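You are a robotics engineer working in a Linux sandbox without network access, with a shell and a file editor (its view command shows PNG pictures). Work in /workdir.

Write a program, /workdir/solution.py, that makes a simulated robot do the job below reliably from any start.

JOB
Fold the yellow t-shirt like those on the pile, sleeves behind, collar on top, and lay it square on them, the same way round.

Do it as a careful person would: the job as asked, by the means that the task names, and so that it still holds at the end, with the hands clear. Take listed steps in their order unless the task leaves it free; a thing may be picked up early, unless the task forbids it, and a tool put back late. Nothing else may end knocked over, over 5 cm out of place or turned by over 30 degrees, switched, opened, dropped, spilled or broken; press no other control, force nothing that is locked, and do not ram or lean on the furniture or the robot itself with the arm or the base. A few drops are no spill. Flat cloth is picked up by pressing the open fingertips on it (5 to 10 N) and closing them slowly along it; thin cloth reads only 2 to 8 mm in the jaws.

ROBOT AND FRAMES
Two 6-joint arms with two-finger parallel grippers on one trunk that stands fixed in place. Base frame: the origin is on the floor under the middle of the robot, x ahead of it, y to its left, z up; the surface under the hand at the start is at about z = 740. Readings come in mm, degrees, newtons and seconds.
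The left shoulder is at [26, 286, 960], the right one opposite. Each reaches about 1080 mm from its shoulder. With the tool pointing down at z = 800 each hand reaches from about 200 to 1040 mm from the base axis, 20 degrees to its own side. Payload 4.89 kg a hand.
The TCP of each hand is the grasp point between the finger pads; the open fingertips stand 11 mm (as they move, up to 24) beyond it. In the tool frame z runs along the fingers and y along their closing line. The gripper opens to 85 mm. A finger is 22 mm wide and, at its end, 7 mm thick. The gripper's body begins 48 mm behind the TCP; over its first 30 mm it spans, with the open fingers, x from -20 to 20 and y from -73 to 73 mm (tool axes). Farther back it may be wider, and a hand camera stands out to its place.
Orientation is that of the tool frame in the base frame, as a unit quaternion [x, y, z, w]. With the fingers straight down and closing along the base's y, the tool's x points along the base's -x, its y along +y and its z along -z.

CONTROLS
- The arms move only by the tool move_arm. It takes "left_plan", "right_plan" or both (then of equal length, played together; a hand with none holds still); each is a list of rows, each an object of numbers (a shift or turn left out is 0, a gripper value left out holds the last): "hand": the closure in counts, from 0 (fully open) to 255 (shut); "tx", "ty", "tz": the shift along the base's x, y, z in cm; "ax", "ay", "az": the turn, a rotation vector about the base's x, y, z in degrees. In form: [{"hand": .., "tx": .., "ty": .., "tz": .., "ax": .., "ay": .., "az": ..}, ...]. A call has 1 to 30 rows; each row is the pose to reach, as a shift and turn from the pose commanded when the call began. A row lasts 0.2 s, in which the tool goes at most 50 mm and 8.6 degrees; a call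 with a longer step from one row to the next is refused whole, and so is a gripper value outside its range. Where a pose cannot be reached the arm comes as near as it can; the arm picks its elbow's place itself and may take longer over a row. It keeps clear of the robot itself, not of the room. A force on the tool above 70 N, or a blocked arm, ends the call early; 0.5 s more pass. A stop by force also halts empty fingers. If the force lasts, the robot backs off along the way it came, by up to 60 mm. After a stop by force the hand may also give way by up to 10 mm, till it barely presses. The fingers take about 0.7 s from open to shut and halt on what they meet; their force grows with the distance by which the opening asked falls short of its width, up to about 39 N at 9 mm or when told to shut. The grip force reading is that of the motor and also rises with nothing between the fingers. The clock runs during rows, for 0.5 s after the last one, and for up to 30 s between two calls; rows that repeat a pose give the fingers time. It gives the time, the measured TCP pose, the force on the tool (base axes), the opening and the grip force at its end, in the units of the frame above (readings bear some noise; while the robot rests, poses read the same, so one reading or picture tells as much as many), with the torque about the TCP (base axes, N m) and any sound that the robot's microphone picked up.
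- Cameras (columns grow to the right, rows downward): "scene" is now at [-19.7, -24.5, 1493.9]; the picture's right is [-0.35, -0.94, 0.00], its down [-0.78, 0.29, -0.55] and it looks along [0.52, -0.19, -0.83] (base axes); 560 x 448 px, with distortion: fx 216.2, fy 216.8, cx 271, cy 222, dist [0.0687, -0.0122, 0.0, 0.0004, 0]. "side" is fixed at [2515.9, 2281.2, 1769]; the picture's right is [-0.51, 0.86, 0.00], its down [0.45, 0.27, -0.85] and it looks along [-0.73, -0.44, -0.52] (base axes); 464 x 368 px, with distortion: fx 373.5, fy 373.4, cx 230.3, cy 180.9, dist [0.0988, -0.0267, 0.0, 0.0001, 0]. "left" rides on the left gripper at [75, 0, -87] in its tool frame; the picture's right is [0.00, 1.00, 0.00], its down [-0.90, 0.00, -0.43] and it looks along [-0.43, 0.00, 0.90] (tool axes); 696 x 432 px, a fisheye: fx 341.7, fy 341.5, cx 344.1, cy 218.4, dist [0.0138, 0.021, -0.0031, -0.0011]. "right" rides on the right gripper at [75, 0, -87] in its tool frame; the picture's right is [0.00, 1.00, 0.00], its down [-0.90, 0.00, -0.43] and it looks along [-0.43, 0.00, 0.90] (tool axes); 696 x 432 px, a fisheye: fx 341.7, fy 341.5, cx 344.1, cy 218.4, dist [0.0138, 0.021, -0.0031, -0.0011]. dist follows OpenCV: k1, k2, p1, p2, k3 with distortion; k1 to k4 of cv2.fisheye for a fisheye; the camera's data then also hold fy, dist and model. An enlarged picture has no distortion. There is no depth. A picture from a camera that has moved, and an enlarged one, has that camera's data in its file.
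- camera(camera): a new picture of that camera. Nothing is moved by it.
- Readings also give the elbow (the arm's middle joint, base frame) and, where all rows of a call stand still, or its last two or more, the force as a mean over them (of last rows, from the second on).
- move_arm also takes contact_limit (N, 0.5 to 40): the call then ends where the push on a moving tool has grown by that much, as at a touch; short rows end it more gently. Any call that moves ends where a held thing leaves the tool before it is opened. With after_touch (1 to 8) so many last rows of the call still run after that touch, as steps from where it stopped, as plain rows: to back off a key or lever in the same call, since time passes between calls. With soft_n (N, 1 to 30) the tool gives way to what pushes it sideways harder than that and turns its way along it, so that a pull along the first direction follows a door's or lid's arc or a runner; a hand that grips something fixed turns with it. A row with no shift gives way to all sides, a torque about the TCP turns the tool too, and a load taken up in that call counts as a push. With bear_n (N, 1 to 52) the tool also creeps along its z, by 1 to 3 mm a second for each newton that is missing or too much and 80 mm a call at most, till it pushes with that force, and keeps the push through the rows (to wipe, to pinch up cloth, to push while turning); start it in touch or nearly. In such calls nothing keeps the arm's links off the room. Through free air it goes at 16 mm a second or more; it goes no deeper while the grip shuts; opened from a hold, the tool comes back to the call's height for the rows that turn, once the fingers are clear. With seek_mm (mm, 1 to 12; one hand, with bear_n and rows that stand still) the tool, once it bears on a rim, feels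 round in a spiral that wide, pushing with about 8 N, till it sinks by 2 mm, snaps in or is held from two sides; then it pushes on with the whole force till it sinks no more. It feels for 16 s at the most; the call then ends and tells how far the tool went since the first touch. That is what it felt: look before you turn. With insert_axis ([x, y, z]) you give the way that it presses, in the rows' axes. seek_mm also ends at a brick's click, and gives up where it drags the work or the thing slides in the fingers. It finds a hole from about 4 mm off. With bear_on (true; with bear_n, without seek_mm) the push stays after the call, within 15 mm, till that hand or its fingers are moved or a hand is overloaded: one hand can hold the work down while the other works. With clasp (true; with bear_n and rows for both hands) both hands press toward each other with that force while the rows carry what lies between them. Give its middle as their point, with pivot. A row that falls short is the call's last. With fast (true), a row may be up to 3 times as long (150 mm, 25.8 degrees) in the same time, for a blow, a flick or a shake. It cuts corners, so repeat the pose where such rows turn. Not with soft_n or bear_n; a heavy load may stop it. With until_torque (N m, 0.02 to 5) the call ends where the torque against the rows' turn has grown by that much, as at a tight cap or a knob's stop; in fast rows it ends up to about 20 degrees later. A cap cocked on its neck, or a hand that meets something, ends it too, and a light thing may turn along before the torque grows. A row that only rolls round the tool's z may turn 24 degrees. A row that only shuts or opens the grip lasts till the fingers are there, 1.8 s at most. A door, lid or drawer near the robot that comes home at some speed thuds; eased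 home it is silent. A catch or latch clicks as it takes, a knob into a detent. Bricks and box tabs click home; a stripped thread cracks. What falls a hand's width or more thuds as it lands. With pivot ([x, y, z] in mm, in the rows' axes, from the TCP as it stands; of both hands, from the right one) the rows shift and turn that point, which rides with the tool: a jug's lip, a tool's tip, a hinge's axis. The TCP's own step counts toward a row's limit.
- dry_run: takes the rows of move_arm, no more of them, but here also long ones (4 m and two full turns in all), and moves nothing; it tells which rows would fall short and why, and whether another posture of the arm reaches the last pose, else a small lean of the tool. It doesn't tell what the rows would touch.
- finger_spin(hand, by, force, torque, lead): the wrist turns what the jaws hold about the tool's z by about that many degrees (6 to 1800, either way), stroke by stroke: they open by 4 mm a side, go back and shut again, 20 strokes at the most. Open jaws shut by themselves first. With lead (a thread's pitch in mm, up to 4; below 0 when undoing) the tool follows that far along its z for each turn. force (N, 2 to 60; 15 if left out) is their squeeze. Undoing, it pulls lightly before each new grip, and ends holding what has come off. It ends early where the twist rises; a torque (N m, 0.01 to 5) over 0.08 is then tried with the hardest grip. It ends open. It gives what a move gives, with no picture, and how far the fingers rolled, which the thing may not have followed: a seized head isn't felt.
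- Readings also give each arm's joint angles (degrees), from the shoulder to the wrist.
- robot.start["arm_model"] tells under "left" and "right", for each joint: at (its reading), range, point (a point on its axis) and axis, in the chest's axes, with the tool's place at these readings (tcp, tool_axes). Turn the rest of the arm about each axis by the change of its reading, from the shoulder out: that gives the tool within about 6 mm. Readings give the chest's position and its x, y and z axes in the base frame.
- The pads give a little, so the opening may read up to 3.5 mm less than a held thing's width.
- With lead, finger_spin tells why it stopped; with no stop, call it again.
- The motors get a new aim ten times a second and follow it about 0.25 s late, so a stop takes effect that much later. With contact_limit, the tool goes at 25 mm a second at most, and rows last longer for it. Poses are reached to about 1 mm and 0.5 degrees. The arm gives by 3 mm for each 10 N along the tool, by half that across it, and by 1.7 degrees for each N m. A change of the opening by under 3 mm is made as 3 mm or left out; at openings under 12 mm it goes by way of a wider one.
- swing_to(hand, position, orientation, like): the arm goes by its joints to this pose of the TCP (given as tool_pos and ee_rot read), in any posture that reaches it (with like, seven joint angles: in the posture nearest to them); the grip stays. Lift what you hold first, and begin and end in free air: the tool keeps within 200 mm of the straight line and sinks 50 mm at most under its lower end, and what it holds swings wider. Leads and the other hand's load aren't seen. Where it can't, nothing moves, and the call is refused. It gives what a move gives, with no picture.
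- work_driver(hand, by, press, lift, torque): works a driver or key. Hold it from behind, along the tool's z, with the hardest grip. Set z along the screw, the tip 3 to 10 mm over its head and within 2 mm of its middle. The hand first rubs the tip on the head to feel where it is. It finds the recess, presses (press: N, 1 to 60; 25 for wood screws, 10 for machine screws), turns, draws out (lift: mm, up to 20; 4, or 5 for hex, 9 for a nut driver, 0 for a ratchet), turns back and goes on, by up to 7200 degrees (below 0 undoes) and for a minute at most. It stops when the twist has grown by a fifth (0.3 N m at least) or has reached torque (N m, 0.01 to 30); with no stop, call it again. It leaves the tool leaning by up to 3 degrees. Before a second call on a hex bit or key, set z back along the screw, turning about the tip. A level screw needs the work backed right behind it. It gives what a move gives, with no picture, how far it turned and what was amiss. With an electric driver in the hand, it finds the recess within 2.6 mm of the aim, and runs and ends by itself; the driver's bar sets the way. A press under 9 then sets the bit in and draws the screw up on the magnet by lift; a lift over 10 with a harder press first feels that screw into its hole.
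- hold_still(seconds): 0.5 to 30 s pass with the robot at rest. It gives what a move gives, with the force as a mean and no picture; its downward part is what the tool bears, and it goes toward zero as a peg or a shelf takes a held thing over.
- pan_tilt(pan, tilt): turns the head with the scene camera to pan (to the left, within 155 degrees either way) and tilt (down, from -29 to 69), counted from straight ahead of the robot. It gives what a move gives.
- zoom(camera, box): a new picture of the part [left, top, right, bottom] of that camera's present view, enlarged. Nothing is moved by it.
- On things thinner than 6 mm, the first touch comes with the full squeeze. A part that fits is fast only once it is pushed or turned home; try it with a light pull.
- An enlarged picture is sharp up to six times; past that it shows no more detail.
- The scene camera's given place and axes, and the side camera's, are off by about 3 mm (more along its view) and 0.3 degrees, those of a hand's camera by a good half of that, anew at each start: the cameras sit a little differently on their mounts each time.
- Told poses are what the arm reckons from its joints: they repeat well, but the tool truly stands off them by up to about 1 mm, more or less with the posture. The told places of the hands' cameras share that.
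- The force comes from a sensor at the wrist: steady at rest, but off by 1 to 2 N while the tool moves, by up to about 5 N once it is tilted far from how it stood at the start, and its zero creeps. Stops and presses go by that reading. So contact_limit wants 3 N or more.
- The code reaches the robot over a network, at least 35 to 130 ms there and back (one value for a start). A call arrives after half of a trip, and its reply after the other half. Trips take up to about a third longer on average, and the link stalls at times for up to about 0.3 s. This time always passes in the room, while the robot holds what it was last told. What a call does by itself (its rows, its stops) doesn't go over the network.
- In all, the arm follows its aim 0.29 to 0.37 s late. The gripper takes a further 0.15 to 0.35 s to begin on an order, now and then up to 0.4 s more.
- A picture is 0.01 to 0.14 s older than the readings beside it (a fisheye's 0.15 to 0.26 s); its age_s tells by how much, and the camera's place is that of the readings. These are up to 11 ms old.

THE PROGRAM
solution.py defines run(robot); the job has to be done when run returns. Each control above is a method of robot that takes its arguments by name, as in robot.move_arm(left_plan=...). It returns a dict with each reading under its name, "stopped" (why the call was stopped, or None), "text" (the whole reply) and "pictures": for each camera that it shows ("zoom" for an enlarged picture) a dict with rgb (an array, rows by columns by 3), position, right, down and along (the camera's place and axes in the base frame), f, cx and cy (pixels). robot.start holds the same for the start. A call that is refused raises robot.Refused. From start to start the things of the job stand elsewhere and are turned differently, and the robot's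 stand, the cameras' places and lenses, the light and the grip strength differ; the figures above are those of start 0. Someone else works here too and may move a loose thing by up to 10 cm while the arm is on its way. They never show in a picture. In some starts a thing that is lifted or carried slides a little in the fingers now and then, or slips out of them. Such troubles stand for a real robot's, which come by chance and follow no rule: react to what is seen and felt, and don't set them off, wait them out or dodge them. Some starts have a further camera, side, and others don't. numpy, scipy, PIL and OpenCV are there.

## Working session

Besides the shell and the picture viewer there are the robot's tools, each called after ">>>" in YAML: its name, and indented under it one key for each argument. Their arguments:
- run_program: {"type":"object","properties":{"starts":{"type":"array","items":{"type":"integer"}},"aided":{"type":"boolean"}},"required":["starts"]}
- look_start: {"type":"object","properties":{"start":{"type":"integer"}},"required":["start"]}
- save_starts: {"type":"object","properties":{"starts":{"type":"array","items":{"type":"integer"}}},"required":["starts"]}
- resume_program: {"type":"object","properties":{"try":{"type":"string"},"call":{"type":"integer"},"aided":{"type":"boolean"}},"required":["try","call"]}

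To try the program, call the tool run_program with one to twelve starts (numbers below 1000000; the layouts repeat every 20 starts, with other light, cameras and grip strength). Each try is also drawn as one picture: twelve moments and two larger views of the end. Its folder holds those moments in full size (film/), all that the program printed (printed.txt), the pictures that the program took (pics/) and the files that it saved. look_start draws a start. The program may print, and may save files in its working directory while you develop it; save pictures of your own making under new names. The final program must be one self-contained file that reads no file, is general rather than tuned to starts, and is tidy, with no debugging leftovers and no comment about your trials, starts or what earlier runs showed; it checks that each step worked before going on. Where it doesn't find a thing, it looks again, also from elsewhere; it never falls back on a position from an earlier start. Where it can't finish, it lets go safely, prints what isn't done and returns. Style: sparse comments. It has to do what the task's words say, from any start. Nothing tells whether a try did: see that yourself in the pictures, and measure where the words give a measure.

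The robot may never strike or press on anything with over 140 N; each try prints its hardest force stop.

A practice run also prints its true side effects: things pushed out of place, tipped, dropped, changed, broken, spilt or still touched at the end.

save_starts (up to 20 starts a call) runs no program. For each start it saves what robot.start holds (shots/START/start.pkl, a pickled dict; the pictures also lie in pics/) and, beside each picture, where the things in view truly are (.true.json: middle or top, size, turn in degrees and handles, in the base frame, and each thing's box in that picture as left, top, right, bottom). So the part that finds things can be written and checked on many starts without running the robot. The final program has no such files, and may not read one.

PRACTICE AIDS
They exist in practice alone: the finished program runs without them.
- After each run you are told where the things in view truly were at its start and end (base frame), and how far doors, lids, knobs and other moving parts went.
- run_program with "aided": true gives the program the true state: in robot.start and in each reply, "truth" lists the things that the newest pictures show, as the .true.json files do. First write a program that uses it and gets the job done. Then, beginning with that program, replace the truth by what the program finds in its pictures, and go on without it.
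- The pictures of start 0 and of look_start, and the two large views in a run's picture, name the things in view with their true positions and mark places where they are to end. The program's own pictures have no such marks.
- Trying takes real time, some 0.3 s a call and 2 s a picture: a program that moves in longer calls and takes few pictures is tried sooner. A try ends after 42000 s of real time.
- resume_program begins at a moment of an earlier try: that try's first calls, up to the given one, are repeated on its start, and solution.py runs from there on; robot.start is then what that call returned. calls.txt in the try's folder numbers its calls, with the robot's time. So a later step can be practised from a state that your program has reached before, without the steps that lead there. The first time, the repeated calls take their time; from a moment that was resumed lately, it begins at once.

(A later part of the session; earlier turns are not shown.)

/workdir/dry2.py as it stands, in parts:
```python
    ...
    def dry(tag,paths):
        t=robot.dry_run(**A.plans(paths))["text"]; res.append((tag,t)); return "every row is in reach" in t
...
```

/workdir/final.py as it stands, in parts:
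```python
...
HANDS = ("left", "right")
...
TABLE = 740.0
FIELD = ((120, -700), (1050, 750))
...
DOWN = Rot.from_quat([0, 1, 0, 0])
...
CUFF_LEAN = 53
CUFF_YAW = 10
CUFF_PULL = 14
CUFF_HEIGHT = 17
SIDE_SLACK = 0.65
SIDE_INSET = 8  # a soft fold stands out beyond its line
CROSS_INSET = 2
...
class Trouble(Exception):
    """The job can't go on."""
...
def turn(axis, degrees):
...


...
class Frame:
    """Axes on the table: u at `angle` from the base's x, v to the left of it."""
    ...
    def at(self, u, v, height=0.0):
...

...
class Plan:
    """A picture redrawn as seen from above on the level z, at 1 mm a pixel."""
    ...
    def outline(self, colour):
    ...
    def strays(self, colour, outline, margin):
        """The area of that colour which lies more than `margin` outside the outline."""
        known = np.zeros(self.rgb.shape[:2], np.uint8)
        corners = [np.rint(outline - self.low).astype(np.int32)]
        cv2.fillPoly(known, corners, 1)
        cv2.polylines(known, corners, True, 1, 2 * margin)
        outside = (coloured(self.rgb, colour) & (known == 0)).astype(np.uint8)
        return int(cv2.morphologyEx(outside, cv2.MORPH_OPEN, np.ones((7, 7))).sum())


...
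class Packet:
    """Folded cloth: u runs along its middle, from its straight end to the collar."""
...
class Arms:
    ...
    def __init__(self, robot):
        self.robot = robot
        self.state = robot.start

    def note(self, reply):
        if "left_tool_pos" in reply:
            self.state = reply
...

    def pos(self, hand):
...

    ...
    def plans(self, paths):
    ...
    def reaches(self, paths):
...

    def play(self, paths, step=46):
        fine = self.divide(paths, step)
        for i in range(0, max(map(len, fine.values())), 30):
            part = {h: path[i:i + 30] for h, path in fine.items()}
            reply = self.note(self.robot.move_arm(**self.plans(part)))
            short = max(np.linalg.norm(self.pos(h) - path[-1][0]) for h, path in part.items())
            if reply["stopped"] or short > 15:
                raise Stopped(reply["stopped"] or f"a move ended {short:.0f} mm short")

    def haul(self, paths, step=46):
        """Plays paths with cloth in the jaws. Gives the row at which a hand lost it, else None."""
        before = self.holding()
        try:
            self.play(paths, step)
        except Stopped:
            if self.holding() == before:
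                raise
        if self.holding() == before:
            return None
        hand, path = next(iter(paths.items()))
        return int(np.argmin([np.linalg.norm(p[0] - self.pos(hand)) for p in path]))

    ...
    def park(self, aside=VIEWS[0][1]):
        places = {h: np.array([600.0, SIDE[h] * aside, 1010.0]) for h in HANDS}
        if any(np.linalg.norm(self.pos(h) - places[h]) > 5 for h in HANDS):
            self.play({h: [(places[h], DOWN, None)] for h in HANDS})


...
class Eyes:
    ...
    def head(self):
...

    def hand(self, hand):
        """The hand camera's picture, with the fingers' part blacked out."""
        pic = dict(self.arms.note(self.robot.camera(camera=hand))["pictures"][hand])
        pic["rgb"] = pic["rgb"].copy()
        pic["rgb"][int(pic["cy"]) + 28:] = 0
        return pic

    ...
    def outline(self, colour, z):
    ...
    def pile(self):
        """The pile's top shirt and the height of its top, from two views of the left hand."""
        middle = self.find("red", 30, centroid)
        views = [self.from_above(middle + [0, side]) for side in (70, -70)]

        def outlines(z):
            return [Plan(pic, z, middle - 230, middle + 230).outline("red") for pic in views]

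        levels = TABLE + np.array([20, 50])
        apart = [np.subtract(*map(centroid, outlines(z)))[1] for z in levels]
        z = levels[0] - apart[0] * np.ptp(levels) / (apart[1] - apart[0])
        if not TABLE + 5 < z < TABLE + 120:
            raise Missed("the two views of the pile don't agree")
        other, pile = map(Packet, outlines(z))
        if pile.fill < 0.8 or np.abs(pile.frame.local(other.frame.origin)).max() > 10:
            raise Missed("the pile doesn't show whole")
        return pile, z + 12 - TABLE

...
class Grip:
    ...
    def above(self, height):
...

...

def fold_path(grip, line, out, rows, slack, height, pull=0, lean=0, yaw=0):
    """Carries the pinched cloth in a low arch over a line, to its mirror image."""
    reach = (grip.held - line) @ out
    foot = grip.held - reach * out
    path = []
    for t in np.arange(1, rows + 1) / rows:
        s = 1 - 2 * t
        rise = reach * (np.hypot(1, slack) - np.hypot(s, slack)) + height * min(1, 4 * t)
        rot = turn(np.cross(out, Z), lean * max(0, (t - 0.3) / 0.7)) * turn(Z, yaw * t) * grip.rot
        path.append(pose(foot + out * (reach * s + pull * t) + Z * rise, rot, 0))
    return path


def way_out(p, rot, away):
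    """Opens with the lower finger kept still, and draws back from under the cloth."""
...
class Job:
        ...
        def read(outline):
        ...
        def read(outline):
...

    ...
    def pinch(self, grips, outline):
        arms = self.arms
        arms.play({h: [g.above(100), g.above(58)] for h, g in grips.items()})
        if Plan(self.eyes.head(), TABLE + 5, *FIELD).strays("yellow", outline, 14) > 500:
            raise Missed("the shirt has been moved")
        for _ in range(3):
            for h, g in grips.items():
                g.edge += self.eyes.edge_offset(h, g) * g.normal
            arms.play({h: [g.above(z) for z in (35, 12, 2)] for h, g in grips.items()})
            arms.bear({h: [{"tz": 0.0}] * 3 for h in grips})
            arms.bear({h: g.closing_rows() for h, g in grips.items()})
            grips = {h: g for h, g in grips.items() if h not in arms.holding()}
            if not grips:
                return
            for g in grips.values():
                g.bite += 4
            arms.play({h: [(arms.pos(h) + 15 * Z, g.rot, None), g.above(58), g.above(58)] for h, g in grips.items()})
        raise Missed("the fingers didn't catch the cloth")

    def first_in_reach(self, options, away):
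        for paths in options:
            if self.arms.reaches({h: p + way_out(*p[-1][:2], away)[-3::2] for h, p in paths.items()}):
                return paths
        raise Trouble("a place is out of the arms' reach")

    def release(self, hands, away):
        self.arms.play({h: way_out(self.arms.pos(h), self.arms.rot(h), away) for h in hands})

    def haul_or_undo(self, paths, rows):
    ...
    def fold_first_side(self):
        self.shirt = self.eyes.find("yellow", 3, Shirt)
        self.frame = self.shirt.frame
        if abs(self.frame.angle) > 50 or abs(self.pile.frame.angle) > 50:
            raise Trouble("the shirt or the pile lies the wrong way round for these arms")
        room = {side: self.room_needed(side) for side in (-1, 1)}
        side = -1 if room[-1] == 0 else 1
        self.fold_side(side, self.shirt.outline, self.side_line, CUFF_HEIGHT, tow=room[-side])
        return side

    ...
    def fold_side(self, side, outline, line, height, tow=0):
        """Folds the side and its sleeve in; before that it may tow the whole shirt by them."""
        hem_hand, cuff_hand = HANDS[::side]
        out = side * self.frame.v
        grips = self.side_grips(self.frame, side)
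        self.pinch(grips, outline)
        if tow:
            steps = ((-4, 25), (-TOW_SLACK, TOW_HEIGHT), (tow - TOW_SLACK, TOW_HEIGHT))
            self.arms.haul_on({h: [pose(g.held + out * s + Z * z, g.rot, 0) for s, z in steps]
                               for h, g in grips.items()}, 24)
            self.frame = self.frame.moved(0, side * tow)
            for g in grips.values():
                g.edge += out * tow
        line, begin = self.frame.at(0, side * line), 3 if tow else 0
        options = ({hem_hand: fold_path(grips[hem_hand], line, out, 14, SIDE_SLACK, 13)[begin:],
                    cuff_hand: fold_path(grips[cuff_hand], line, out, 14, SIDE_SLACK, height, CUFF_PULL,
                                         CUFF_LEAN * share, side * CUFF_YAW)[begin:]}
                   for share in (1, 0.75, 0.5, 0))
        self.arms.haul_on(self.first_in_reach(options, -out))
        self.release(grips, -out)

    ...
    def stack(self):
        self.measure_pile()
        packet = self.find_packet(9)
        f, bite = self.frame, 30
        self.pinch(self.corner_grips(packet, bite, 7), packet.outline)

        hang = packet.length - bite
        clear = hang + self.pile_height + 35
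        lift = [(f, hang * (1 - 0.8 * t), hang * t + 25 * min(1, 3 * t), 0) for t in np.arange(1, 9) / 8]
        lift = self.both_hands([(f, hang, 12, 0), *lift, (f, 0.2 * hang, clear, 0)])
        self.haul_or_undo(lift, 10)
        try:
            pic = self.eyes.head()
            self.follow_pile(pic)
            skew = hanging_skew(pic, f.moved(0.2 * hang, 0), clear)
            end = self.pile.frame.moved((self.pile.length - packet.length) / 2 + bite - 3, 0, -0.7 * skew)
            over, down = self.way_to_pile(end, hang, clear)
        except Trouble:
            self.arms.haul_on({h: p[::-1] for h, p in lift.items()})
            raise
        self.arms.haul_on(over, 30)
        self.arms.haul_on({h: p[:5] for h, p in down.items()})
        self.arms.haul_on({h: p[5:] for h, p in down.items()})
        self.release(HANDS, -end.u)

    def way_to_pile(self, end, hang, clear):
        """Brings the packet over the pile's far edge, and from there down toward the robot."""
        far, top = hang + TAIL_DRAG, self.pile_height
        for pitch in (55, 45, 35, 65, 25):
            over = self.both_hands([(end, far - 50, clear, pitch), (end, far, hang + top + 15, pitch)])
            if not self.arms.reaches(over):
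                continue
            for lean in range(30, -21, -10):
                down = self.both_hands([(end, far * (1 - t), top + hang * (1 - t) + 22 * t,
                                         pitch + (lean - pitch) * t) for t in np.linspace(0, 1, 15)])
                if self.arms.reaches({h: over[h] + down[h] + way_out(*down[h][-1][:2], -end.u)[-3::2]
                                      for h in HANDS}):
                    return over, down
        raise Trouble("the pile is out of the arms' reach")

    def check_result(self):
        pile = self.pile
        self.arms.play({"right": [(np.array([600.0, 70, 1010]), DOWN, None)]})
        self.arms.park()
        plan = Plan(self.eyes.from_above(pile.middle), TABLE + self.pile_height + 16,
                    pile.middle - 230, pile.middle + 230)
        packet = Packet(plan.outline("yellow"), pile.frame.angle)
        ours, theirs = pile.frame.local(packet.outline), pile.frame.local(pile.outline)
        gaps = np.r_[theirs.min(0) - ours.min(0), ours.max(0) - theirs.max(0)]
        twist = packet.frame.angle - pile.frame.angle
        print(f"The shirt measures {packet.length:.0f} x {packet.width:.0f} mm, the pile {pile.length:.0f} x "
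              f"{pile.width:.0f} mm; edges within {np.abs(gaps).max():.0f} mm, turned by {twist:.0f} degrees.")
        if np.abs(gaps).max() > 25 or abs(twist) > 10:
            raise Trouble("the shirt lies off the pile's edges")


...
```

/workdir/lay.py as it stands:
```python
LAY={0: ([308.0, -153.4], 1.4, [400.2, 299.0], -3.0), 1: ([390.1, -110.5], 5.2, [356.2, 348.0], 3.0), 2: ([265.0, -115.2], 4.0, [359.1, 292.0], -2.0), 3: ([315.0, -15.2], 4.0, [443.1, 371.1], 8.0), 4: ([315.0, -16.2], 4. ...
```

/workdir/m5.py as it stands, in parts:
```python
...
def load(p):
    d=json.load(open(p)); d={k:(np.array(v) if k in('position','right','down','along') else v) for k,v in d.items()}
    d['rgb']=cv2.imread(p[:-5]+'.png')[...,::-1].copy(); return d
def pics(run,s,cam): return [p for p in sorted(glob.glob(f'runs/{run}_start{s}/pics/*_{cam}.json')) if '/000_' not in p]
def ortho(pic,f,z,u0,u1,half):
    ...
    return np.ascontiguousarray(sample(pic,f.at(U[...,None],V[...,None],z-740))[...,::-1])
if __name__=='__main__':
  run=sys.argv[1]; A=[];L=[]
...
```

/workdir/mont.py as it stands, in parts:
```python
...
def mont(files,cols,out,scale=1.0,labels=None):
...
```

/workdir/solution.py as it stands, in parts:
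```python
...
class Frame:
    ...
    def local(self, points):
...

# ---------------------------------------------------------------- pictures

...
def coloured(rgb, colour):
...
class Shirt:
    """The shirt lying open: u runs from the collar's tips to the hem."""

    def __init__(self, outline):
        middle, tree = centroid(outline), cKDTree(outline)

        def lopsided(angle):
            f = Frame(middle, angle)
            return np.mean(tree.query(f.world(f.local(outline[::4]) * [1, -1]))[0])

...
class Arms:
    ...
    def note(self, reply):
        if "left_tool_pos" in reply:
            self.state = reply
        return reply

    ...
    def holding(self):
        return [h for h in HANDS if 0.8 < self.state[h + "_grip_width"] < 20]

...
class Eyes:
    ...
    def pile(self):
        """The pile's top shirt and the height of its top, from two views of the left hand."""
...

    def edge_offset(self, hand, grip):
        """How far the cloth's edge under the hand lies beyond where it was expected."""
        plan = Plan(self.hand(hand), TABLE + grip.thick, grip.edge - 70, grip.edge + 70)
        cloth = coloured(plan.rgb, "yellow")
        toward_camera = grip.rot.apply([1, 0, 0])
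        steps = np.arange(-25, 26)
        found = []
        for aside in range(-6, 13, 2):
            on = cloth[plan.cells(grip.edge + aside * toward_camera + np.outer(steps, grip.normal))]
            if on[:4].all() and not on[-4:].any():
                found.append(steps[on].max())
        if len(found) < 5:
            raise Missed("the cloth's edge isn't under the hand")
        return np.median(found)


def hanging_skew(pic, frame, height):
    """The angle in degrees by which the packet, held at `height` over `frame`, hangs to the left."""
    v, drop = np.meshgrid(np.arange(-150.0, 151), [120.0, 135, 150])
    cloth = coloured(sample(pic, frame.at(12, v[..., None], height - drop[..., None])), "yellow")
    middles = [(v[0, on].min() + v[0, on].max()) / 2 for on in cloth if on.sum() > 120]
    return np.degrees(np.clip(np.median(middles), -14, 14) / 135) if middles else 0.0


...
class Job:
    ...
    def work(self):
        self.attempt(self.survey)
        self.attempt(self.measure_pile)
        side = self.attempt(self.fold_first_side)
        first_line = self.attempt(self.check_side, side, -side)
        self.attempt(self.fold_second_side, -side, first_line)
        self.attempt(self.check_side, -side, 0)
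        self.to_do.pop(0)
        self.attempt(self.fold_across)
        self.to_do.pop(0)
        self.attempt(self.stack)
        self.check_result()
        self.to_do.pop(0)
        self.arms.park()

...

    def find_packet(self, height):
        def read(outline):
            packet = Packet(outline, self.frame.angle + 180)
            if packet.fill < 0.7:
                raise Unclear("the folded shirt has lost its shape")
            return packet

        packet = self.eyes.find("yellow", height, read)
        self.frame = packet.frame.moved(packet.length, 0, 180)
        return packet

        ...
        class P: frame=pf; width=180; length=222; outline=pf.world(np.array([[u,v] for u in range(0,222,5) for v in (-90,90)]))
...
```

```bash
cd /workdir; python3 - <<'E'
import pickle,re
R=pickle.load(open('runs/013_start3/dry.pkl','rb'))
print([(t[1],x) for t,x in R if t[0]=='room' and '{-1: 0, 1: 0}' not in x])
D={}
for t,x in R:
    if t[0]=='side': D.setdefault(t[1:6],[]).append((t[6:],x))
for k,v in D.items():
    if len(v)>1:
        print(k,'ok:',[o for o,x in v if 'every row is in reach' in x]); print('     ',re.sub(r'\s+',' ',v[0][1])[:230])
E
```

```text
[(0, '({-1: 30, 1: 0}, 1, 30)'), (1, '({-1: 60, 1: 0}, 1, 60)'), (4, '({-1: 0, 1: 15}, -1, 15)'), (8, '({-1: 0, 1: 15}, -1, 15)'), (10, '({-1: 45, 1: 15}, 1, 45)'), (11, '({-1: 60, 1: 0}, 1, 60)'), (12, '({-1: 15, 1: 0}, 1, 15)'), (13, '({-1: 105, 1: 0}, 1, 105)'), (18, '({-1: 0, 1: 30}, -1, 30)')]
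(1, 1, -1, 10, -10) ok: []
      left hand would fall short: row 1 (row 1: the arm would meet the other arm; short by 3.0 mm and 0.0 degrees; another posture of the arm reaches the last pose) right hand would fall short: row 2 (row 2: the arm would meet the other
(10, 1, -1, 10, -10) ok: []
      left hand would fall short: row 1 (row 1: the arm would meet the other arm; short by 5.0 mm and 0.0 degrees; another posture of the arm reaches the last pose)
(11, 1, -1, 10, -10) ok: []
      left hand would fall short: row 1 (row 1: the arm would meet the other arm; short by 5.0 mm and 0.0 degrees; another posture of the arm reaches the last pose)
(12, 1, -1, 10, -10) ok: []
      left hand would fall short: row 1 (row 1: the arm would meet the other arm; short by 8.0 mm and 0.0 degrees; another posture of the arm reaches the last pose)
(13, 1, -1, 10, -10) ok: []
      left hand would fall short: row 1 (row 1: the arm would meet the other arm; short by 5.0 mm and 0.0 degrees; another posture of the arm reaches the last pose) right hand would fall short: row 2 (row 2: the arm would meet the other
(16, 1, 1, 10, -10) ok: [(10, 53, -1, 0)]
      left hand would fall short: row 11 (row 11: joint 3 at its end (1 is at the shoulder); short by 30.0 mm and 0.0 degrees; no clear posture reaches the last pose from here; it does with the tool turned by [0.0, -30.0, 0.0] degrees a
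```

```bash
cd /workdir; tail -16 runs/012_start37/calls.txt | tr '\n' ';'; echo; tail -18 runs/012_start34/calls.txt | tr '\n' ';'; echo; cat > m6.py <<'E'
from m5 import *
run=sys.argv[1]; R=[[],[],[]];L=[]
for s in sys.argv[2].split(','):
    Zs=[load(p) for p in pics(run,s,'zoom')]; ok=[]
    for z in Zs:
        try: o=Plan(z,746,*FIELD).outline('yellow'); ok.append((z,o,cv2.contourArea(o.astype('f4')),np.ptp(o,axis=0)))
        except Unclear: pass
    st=[[x for x in ok if 260<x[3][1]<430 and x[3][0]>400],[x for x in ok if x[3][1]<260 and x[3][0]>400],[x for x in ok if x[3][0]<300 and x[2]>30000]]
    for k in range(3):
        if st[k]:
            z,o,_,_=st[k][0]; c=o[o[:,0]<o[:,0].min()+25][:,1]; f=Frame((o[:,0].min(),(c.min()+c.max())/2),LAY[int(s)%20][1])
            R[k].append(ortho(z,f,746,-15,255,118))
        else: R[k].append(np.zeros((270,236,3),'u1'))
    L.append(s)
n=len(L); mont(sum(R,[]),n,'v/a.png',min(1,7/n),L*3)
E
python3 m6.py 012 20,21,24,27,29,32,34,37,38,39
```

```text
74 86.6 s camera;75 86.7 s camera;76 88.0 s move_arm;77 89.3 s move_arm;78 91.4 s move_arm;79 94.4 s move_arm;80 94.5 s camera;81 94.6 s dry_run;82 94.7 s dry_run;83 94.8 s dry_run;84 99.4 s move_arm;85 101.1 s move_arm;86 103.8 s move_arm;87 105.5 s move_arm;88 107.8 s move_arm;89 112.8 s move_arm;
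75 88.5 s camera;76 89.9 s move_arm;77 91.2 s move_arm;78 93.4 s move_arm;79 96.4 s move_arm;80 96.5 s camera;81 96.7 s dry_run;82 96.9 s dry_run;83 97.0 s dry_run;84 101.6 s move_arm;85 103.4 s move_arm;86 106.1 s move_arm;87 108.3 s move_arm;88 111.7 s move_arm;89 114.7 s move_arm;90 116.2 s move_arm;91 116.4 s camera;92 118.9 s move_arm;
```

View /workdir/v/a.png

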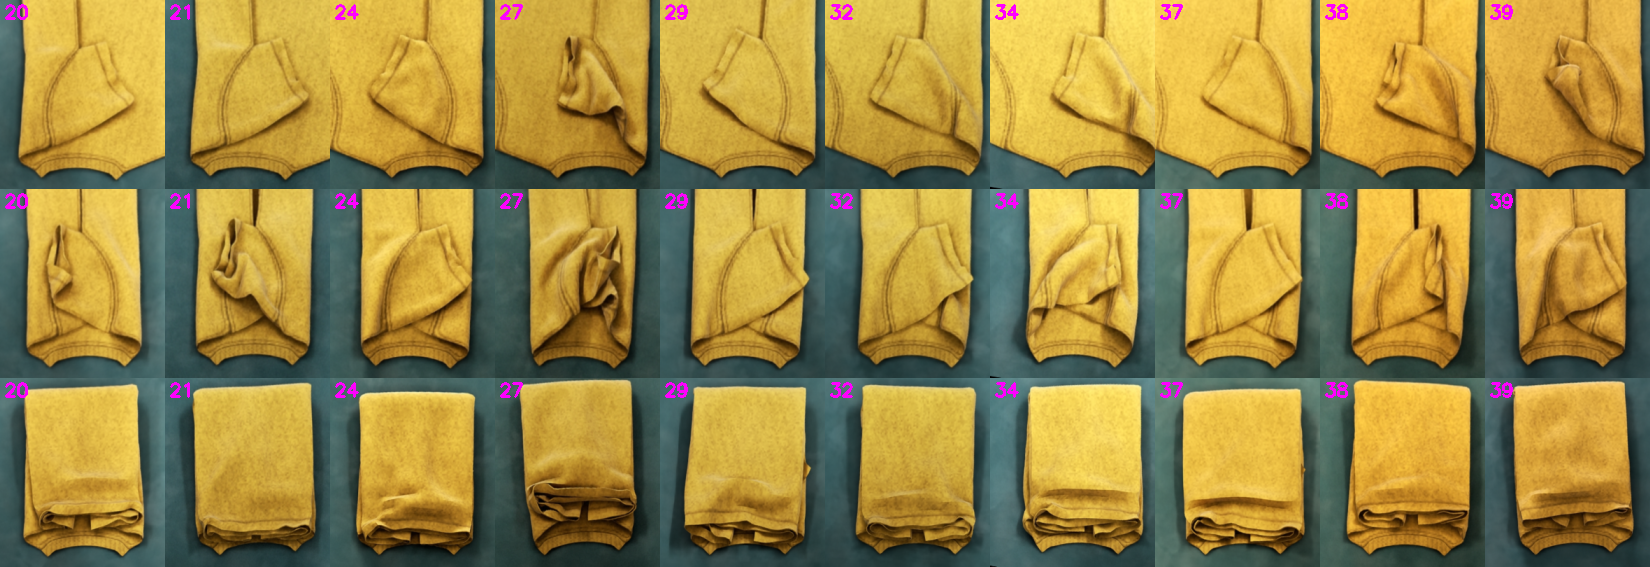

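```bash
cd /workdir; cat > replay.py <<'E'
"""replays a try's own pictures, in order, to its own program (ideal arms) and logs what it derived"""
import sys,glob,json,pickle,importlib.util,numpy as np,cv2,io,contextlib
from scipy.spatial.transform import Rotation as Rot
from m5 import load,ortho
from lay import LAY
def go(run,n,src=None):
    d=f'runs/{run}_start{n}'
    sp=importlib.util.spec_from_file_location('S',src or d+'/solution.py'); M=importlib.util.module_from_spec(sp); sp.loader.exec_module(M)
    out={'off':[]}
    class Robot:
        class Refused(Exception): pass
        def __init__(s):
            s.start=pickle.load(open(f'shots/{int(n)%20}/start.pkl','rb')); s.st={k:v for k,v in s.start.items() if k!='pictures'}
            s.P={c:[p for p in sorted(glob.glob(f'{d}/pics/*_{c}.json')) if '/000_' not in p] for c in('scene','zoom','left','right')}
        def reply(s,**k): return dict(s.st,stopped=None,text='',**k)
        def pan_tilt(s,**k): return s.reply()
        def dry_run(s,**k): return {'text':'every row is in reach'}
        def move_arm(s,bear_n=None,**k):
            assert len({len(v) for v in k.values()})==1
            for key,rows in k.items():
                h=key[:-5]; p0=np.array(s.st[h+'_tool_pos']); r0=Rot.from_quat(s.st[h+'_ee_rot']); pp,rp=p0,r0
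                assert 1<=len(rows)<=30
                for r in rows:
                    p=p0+10*np.array([r.get(a,0) for a in('tx','ty','tz')]); q=Rot.from_rotvec([r.get(a,0) for a in('ax','ay','az')],degrees=True)*r0
                    assert np.linalg.norm(p-pp)<=50 and np.degrees((q*rp.inv()).magnitude())<=8.6; pp,rp=p,q
                    if 'hand' in r: s.st[h+'_grip_width']=max(4,85*(1-r['hand']/255))
                s.st[h+'_tool_pos']=list(p); s.st[h+'_ee_rot']=list(q.as_quat())
            return s.reply()
        def camera(s,camera):
            if not s.P[camera]: raise s.Refused('no more pictures')
            return s.reply(pictures={camera:load(s.P[camera].pop(0))})
        def zoom(s,camera,box): return s.camera('zoom')
    ROOM={0:(30,0),1:(60,0),4:(0,15),8:(0,15),10:(45,15),11:(60,0),12:(15,0),13:(105,0),18:(0,30)}
    r=Robot()
    # which side went first: the left hand is at the hem (far) for the left side
    hov=load(r.P['right'][-4]) if len(r.P['right'])>=4 else None
    room=ROOM.get(int(n)%20,(0,0))
    if hov is not None: room=(0,room[1]) if hov['position'][0]>660 else (max(room[0],15),0)
    M.Job.room_needed=lambda s,side:room[side>0]
    def wrap(o,name,fn):
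        old=getattr(o,name)
        def new(*a,**k): v=old(*a,**k); fn(v,*a); return v
        setattr(o,name,new)
    wrap(M,'hanging_skew',lambda v,*a:out.update(skew=round(v,1)))
    wrap(M.Eyes,'edge_offset',lambda v,*a:out['off'].append(int(v)))
    wrap(M.Job,'check_side',lambda v,*a:out.setdefault('side',[]).append(int(v)))
    wrap(M.Job,'find_packet',lambda v,*a:out.update(pk=(int(v.length),int(v.width),round(float(v.fill),2))))
    pf=M.Frame(*LAY[int(n)%20][2:])
    wrap(M.Job,'measure_pile',lambda v,j:out.update(pile=(*[int(x) for x in pf.local(j.pile.middle)-[114.5,0]],round(float(j.pile.frame.angle-pf.angle),1),int(j.pile_height))))
    with contextlib.redirect_stdout(io.StringIO()) as f: M.run(r)
    im=ortho(load([p for p in sorted(glob.glob(f'{d}/pics/*_left.json'))][-1]),pf,798,-30,260,150)
    m=M.coloured(im[...,::-1],'yellow'); V=np.arange(150,-150,-1); U=np.arange(260,-30,-1)
    if m.sum()>20000:
        out['mid']=[int((V[m[260-u]].max()+V[m[260-u]].min())/2) for u in(30,110,190)]
        out['w']=[int(np.ptp(V[m[260-u]])) for u in(30,110,190)]; out['v']=(int(V[m.any(0)].min()),int(V[m.any(0)].max())); out['u']=(int(U[m.any(1)].min()),int(U[m.any(1)].max()))
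    t=f.getvalue()
    print(n,str(out).replace("'",'').replace(', ',',').replace('np.float64',''),'' if t.startswith('The shirt') else t[:90].replace('\n',' '))
if __name__=='__main__':
    for n in sys.argv[2].split(','): go(sys.argv[1],n,sys.argv[3] if len(sys.argv)>3 else None)
E
python3 replay.py 012 20,21,24,27,29,32,34,37,38,39
```

```text
20 {off: [-2,0,3,4,-2,-2,-7,-9],pile: (-3,1,1.0,43),side: [79,76],pk: (238,163,0.9),skew: (-4.0),mid: [0,1,-1],w: [160,173,179],v: (-93,89),u: (-2,234)} 
21 {off: [3,4,-2,3,1,6,-9,-2],pile: (-5,-2,0.5,45),side: [78,82],pk: (233,167,0.92),skew: (1.7),mid: [-2,1,0],w: [167,183,185],v: (-94,96),u: (-9,228)} 
24 {off: [1,1,0,3,0,2,-8,-5],pile: (-2,0,0.3,35),side: [77,77],pk: (231,163,0.91),skew: (0.0),mid: [1,3,1],w: [163,173,187],v: (-95,98),u: (1,229)} 
27 {off: [-1,-1,2,7,-3,2,-9,0],pile: (-2,-3,0.5,37),side: [80,69],pk: (242,154,0.91),skew: (-1.1),mid: [-2,2,-2],w: [161,178,181],v: (-93,95),u: (-2,234)} 
29 {off: [-3,0,6,5,-2,5,-9,0],pile: (-4,-2,1.3,36),side: [80,72],pk: (237,166,0.87),skew: (1.5),mid: [-4,-2,-5],w: [157,176,178],v: (-94,93),u: (-1,222)} 
32 {off: [6,9,-3,0,2,5,-7,-3],pile: (0,0,0.2,35),side: [72,72],pk: (234,160,0.9),skew: (-1.3),mid: [0,-4,-7],w: [161,176,184],v: (-100,89),u: (0,224)} 
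34 {off: [0,1,2,3,-5,-4,-9,-7],pile: (0,0,0.7,43),side: [78,70],pk: (234,164,0.9),skew: (-0.2),mid: [1,4,4],w: [158,167,176],v: (-86,93),u: (2,231)} 
37 {off: [-1,-3,2,3,-2,-1,-6,-13],pile: (-1,-1,0.2,42),side: [82,75],pk: (233,171,0.92),skew: (0.4)} Stopped: no more pictures. Not done: laying it square on the pile. 
38 {off: [1,1,2,3,2,2,-13,-1],pile: (2,-1,1.0,27),side: [81,78],pk: (243,167,0.92),skew: (2.8),mid: [1,-1,-2],w: [162,178,192],v: (-100,96),u: (7,229)} 
39 {off: [],pile: (0,-1,1.0,41),mid: [4,12,14],w: [161,176,187],v: (-80,111),u: (-3,235)} Trying again: the cloth's edge isn't under the hand. Trying again: the sleeves aren't spre
```

```bash
cd /workdir; sed -i "s/hov\['position'\]\[0\]>660/hov['position'][0]>LAY[int(n)%20][0][0]+260/" replay.py; python3 replay.py 012 39; cat > t11.py <<'E'
from m5 import *
import time
for run,ss in (('012','20,21,24,27,29,32,34,37,38,39'),('010','1,3,6,8,10,11,12,13,17,18')):
  for s in ss.split(','):
    P=[load(p) for p in pics(run,s,'left')]; pf=Frame(*LAY[int(s)%20][2:]); c=pf.at(114,0)[:2]
    P=[p for p in P if p['position'][2]>1160 and abs(abs(p['position'][1]-c[1])-70)<25]
    out=[]
    for a,b in zip(P[::2],P[1::2]):
        z=TABLE+30
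        for _ in range(3):
            pa,pb=(Plan(p,z,c-150,c+150) for p in (a,b))
            ga,gb=(cv2.cvtColor(p.rgb,cv2.COLOR_RGB2GRAY).astype('f4') for p in (pa,pb))
            m=cv2.matchTemplate(gb[70:230,70:230],ga[90:210,95:205],cv2.TM_CCOEFF_NORMED)
            y,x=np.unravel_index(m.argmax(),m.shape); d=y-20+(m[y+1,x]-m[y-1,x])/(2*(2*m[y,x]-m[y+1,x]-m[y-1,x]))
            B=a['position'][1]-b['position'][1]; H=a['position'][2]
            z=z+d*(H-z)/(B+d)
        pk=[Packet(Plan(p,z-12,c-200,c+200).outline('red')) for p in (a,b)]
        out.append((round(z-740,1),round(float(m.max()),2),int(x-25),[(round(p.length),round(p.width),*(pf.local(p.middle)-[114.5,0]).round().astype(int).tolist()) for p in pk]))
    print(s,str(out[-1]).replace('np.float64',''),round(out[0][0],1))
E
python3 t11.py
```

```text
39 {off: [1,0,2,5,-1,-4,-7,-2],pile: (0,0,1.0,40),side: [79,75],pk: (237,161,0.93),skew: (-2.8),mid: [4,12,14],w: [161,176,187],v: (-80,111),u: (-3,235)} 
20 ((31.2), 0.99, 1, [(226, 181, -3, -1), (226, 183, -2, 4)]) 22.4
21 ((32.9), 1.0, 1, [(228, 183, -4, -5), (227, 185, -3, 0)]) 33.3
24 ((22.3), 1.0, 2, [(233, 185, -3, -3), (232, 189, -1, 1)]) 27.9
27 ((24.6), 1.0, 0, [(231, 184, 0, -6), (230, 186, 0, -1)]) 24.7
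29 ((24.0), 1.0, -1, [(231, 184, -2, -5), (229, 187, -3, 0)]) 23.4
32 ((23.0), 0.99, 3, [(232, 186, -2, -4), (231, 187, 1, 1)]) 20.9
34 ((30.2), 1.0, 1, [(227, 180, 1, -3), (226, 184, 1, 2)]) 27.3
37 ((29.7), 1.0, 1, [(229, 182, 0, -4), (229, 185, 0, 1)]) 25.8
38 ((15.4), 1.0, 2, [(235, 187, 3, -3), (234, 190, 5, 1)]) 15.5
39 ((28.4), 1.0, 2, [(230, 184, -1, -3), (229, 186, 1, 2)]) 29.8
1 ((24.8), 0.99, 2, [(230, 187, -4, 2), (230, 183, -2, -3)]) 24.8
3 ((27.7), 1.0, 2, [(229, 186, -3, 3), (229, 182, 0, -2)]) 27.7
6 ((28.6), 1.0, 0, [(227, 184, 0, 2), (229, 182, 1, -3)]) 28.6
8 ((23.7), 1.0, 1, [(231, 187, -1, 0), (231, 184, 0, -5)]) 23.7
10 ((26.8), 1.0, 1, [(229, 185, -3, 2), (230, 182, -1, -3)]) 26.8
11 ((30.9), 1.0, 1, [(227, 184, -2, 1), (228, 182, 0, -3)]) 30.9
12 ((32.5), 0.99, 0, [(228, 185, -2, 2), (228, 183, -2, -3)]) 32.5
13 ((22.7), 1.0, 1, [(232, 188, 4, 1), (232, 185, 5, -4)]) 22.7
17 ((36.3), 1.0, 2, [(226, 183, -8, 7), (225, 179, -5, 1)]) 36.3
18 ((29.7), 1.0, 2, [(228, 185, -1, 5), (228, 181, 1, 0)]) 29.7
```

```bash
cd /workdir; python3 - <<'E'
s=open('final.py').read()
def rep(a,b):
    global s
    assert s.count(a)==1,(s.count(a),a); s=s.replace(a,b)
rep("SIDE_INSET = 8  # a soft fold stands out beyond its line","SIDE_INSET = 5")
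rep("""        outside = (coloured(self.rgb, colour) & (known == 0)).astype(np.uint8)
        return int(cv2.morphologyEx(outside, cv2.MORPH_OPEN, np.ones((7, 7))).sum())""",
"""        outside = coloured(self.rgb, colour) & (self.rgb[..., 0] > 110) & (known == 0)
        return int(cv2.morphologyEx(outside.astype(np.uint8), cv2.MORPH_OPEN, np.ones((7, 7))).sum())""")
rep("""        self.state = robot.start

""","""        self.state = robot.start
        self.settled = False

""")
rep("""            reply = self.note(self.robot.move_arm(**self.plans(part)))
""","""            reply = self.note(self.robot.move_arm(**self.plans(part)))
            self.settled = False
""")
rep("""    def haul(self, paths, step=46):""",'''    def travel(self, paths):
        """Goes through free air; where the arms would meet, one goes before the other."""
        if len(paths) > 1 and not self.reaches(paths):
            first = next((h for h in paths if self.reaches({h: paths[h]})), None)
            if first:
                self.play({first: paths[first]})
                paths = {h: path for h, path in paths.items() if h != first}
        self.play(paths)

    def settle(self):
        """Pictures are older than their readings, so the arms must have been at rest for a while."""
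        if not self.settled:
            self.note(self.robot.hold_still(seconds=0.5))
            self.settled = True

    def haul(self, paths, step=46):''')
rep("""        if any(np.linalg.norm(self.pos(h) - places[h]) > 5 for h in HANDS):
            self.play({h: [(places[h], DOWN, None)] for h in HANDS})""",
"""        if paths := {h: [(p, DOWN, None)] for h, p in places.items() if np.linalg.norm(self.pos(h) - p) > 5}:
            self.travel(paths)""")
rep("""        pic = dict(self.arms.note(self.robot.camera(camera=hand))""","""        self.arms.settle()
        pic = dict(self.arms.note(self.robot.camera(camera=hand))""")
rep("return pile, z + 12 - TABLE","return pile, z + 7 - TABLE")
rep("def fold_path(grip, line, out, rows, slack, height, pull=0, lean=0, yaw=0):","def fold_path(grip, line, out, rows, slack, height, pull=0, lean=0, yaw=0, roll=0):")
rep("""        rot = turn(np.cross(out, Z), lean * max(0, (t - 0.3) / 0.7)) * turn(Z, yaw * t) * grip.rot
""","""        rot = turn(out, roll * t) * turn(Z, yaw * t) * grip.rot
        rot = turn(np.cross(out, Z), lean * max(0, (t - 0.3) / 0.7)) * rot
""")
rep("arms.play({h: [g.above(100), g.above(58)] for h, g in grips.items()})","arms.travel({h: [g.above(100), g.above(58)] for h, g in grips.items()})")
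rep("""    def first_in_reach(self, options, away):
        for paths in options:
            if self.arms.reaches({h: p + way_out(*p[-1][:2], away)[-3::2] for h, p in paths.items()}):
                return paths
        raise Trouble("a place is out of the arms' reach")

    def release(self, hands, away):
        self.arms.play({h: way_out(self.arms.pos(h), self.arms.rot(h), away) for h in hands})
""",'''    def in_reach(self, paths, away):
        """Whether the paths can be followed, with room to spare for letting go at their end."""
        return self.arms.reaches({h: p + way_out(*p[-1][:2], 1.5 * away)[-3::2] for h, p in paths.items()})

    def first_in_reach(self, options, away):
        for paths in options:
            if self.in_reach(paths, away):
                return paths
        raise Trouble("a fold is out of the arms' reach")

    def release(self, hands, away):
        arms = self.arms
        back, up = ({h: way_out(arms.pos(h), arms.rot(h), d) for h in hands} for d in (away, 0 * away))
        arms.play(back if arms.reaches(back) else up)
''')
rep("""        self.fold_side(side, self.shirt.outline, self.side_line, CUFF_HEIGHT, tow=room[-side])
""","""        tow = room[-side] + 10 if room[-side] else 0
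        self.fold_side(side, self.shirt.outline, self.side_line, CUFF_HEIGHT, tow)
""")
rep("""        options = ({hem_hand: fold_path(grips[hem_hand], line, out, 14, SIDE_SLACK, 13)[begin:],
                    cuff_hand: fold_path(grips[cuff_hand], line, out, 14, SIDE_SLACK, height, CUFF_PULL,
                                         CUFF_LEAN * share, side * CUFF_YAW)[begin:]}
                   for share in (1, 0.75, 0.5, 0))
""","""        options = ({hem_hand: fold_path(grips[hem_hand], line, out, 14, SIDE_SLACK, 13, roll=-side * roll)[begin:],
                    cuff_hand: fold_path(grips[cuff_hand], line, out, 14, SIDE_SLACK, height, CUFF_PULL,
                                         CUFF_LEAN * share, side * CUFF_YAW)[begin:]}
                   for share in (1, 0.75, 0.5, 0) for roll in (0, 15, 30))
""")
rep("""        try:
            pic = self.eyes.head()
""","""        try:
            self.arms.settle()
            pic = self.eyes.head()
""")
rep("""                if self.arms.reaches({h: over[h] + down[h] + way_out(*down[h][-1][:2], -end.u)[-3::2]
                                      for h in HANDS}):
""","""                if self.in_reach({h: over[h] + down[h] for h in HANDS}, -end.u):
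""")
rep("""        self.arms.play({"right": [(np.array([600.0, 70, 1010]), DOWN, None)]})
""","")
open('final.py','w').write(s)
r=open('replay.py').read()
r=r.replace("        def dry_run","        def hold_still(s,**k): return s.reply()\n        def dry_run")
r=r.replace("    pf=M.Frame","    wrap(M.Plan,'strays',lambda v,*a:v and out.setdefault('stray',[]).append(v))\n    pf=M.Frame")
open('replay.py','w').write(r)
E
python3 replay.py 012 20,24,33,38 final.py; cp final.py solution.py
```

```text
20 {off: [-2,0,3,4,-2,-2,-7,-9],pile: (-3,1,1.0,38),side: [79,76],pk: (238,163,0.9),skew: (-4.2),mid: [0,1,-1],w: [160,173,179],v: (-93,89),u: (-2,234)} 
24 {off: [1,1,0,3,0,2,-9,-5],pile: (-2,0,0.3,30),side: [77,77],pk: (231,163,0.91),skew: (-0.2),mid: [1,3,1],w: [163,173,187],v: (-95,98),u: (1,229)} 
33 {off: [-5,-1],pile: (-4,-4,1.4,35),side: [80]} Stopped: no more pictures. Not done: folding the sides in, folding the shirt across, layin
38 {off: [1,1,2,3,2,2,-13,-1],pile: (2,-1,1.0,22),side: [81,78],pk: (243,167,0.92),skew: (2.5),mid: [1,-1,-2],w: [162,178,192],v: (-100,96),u: (7,229)} 
```

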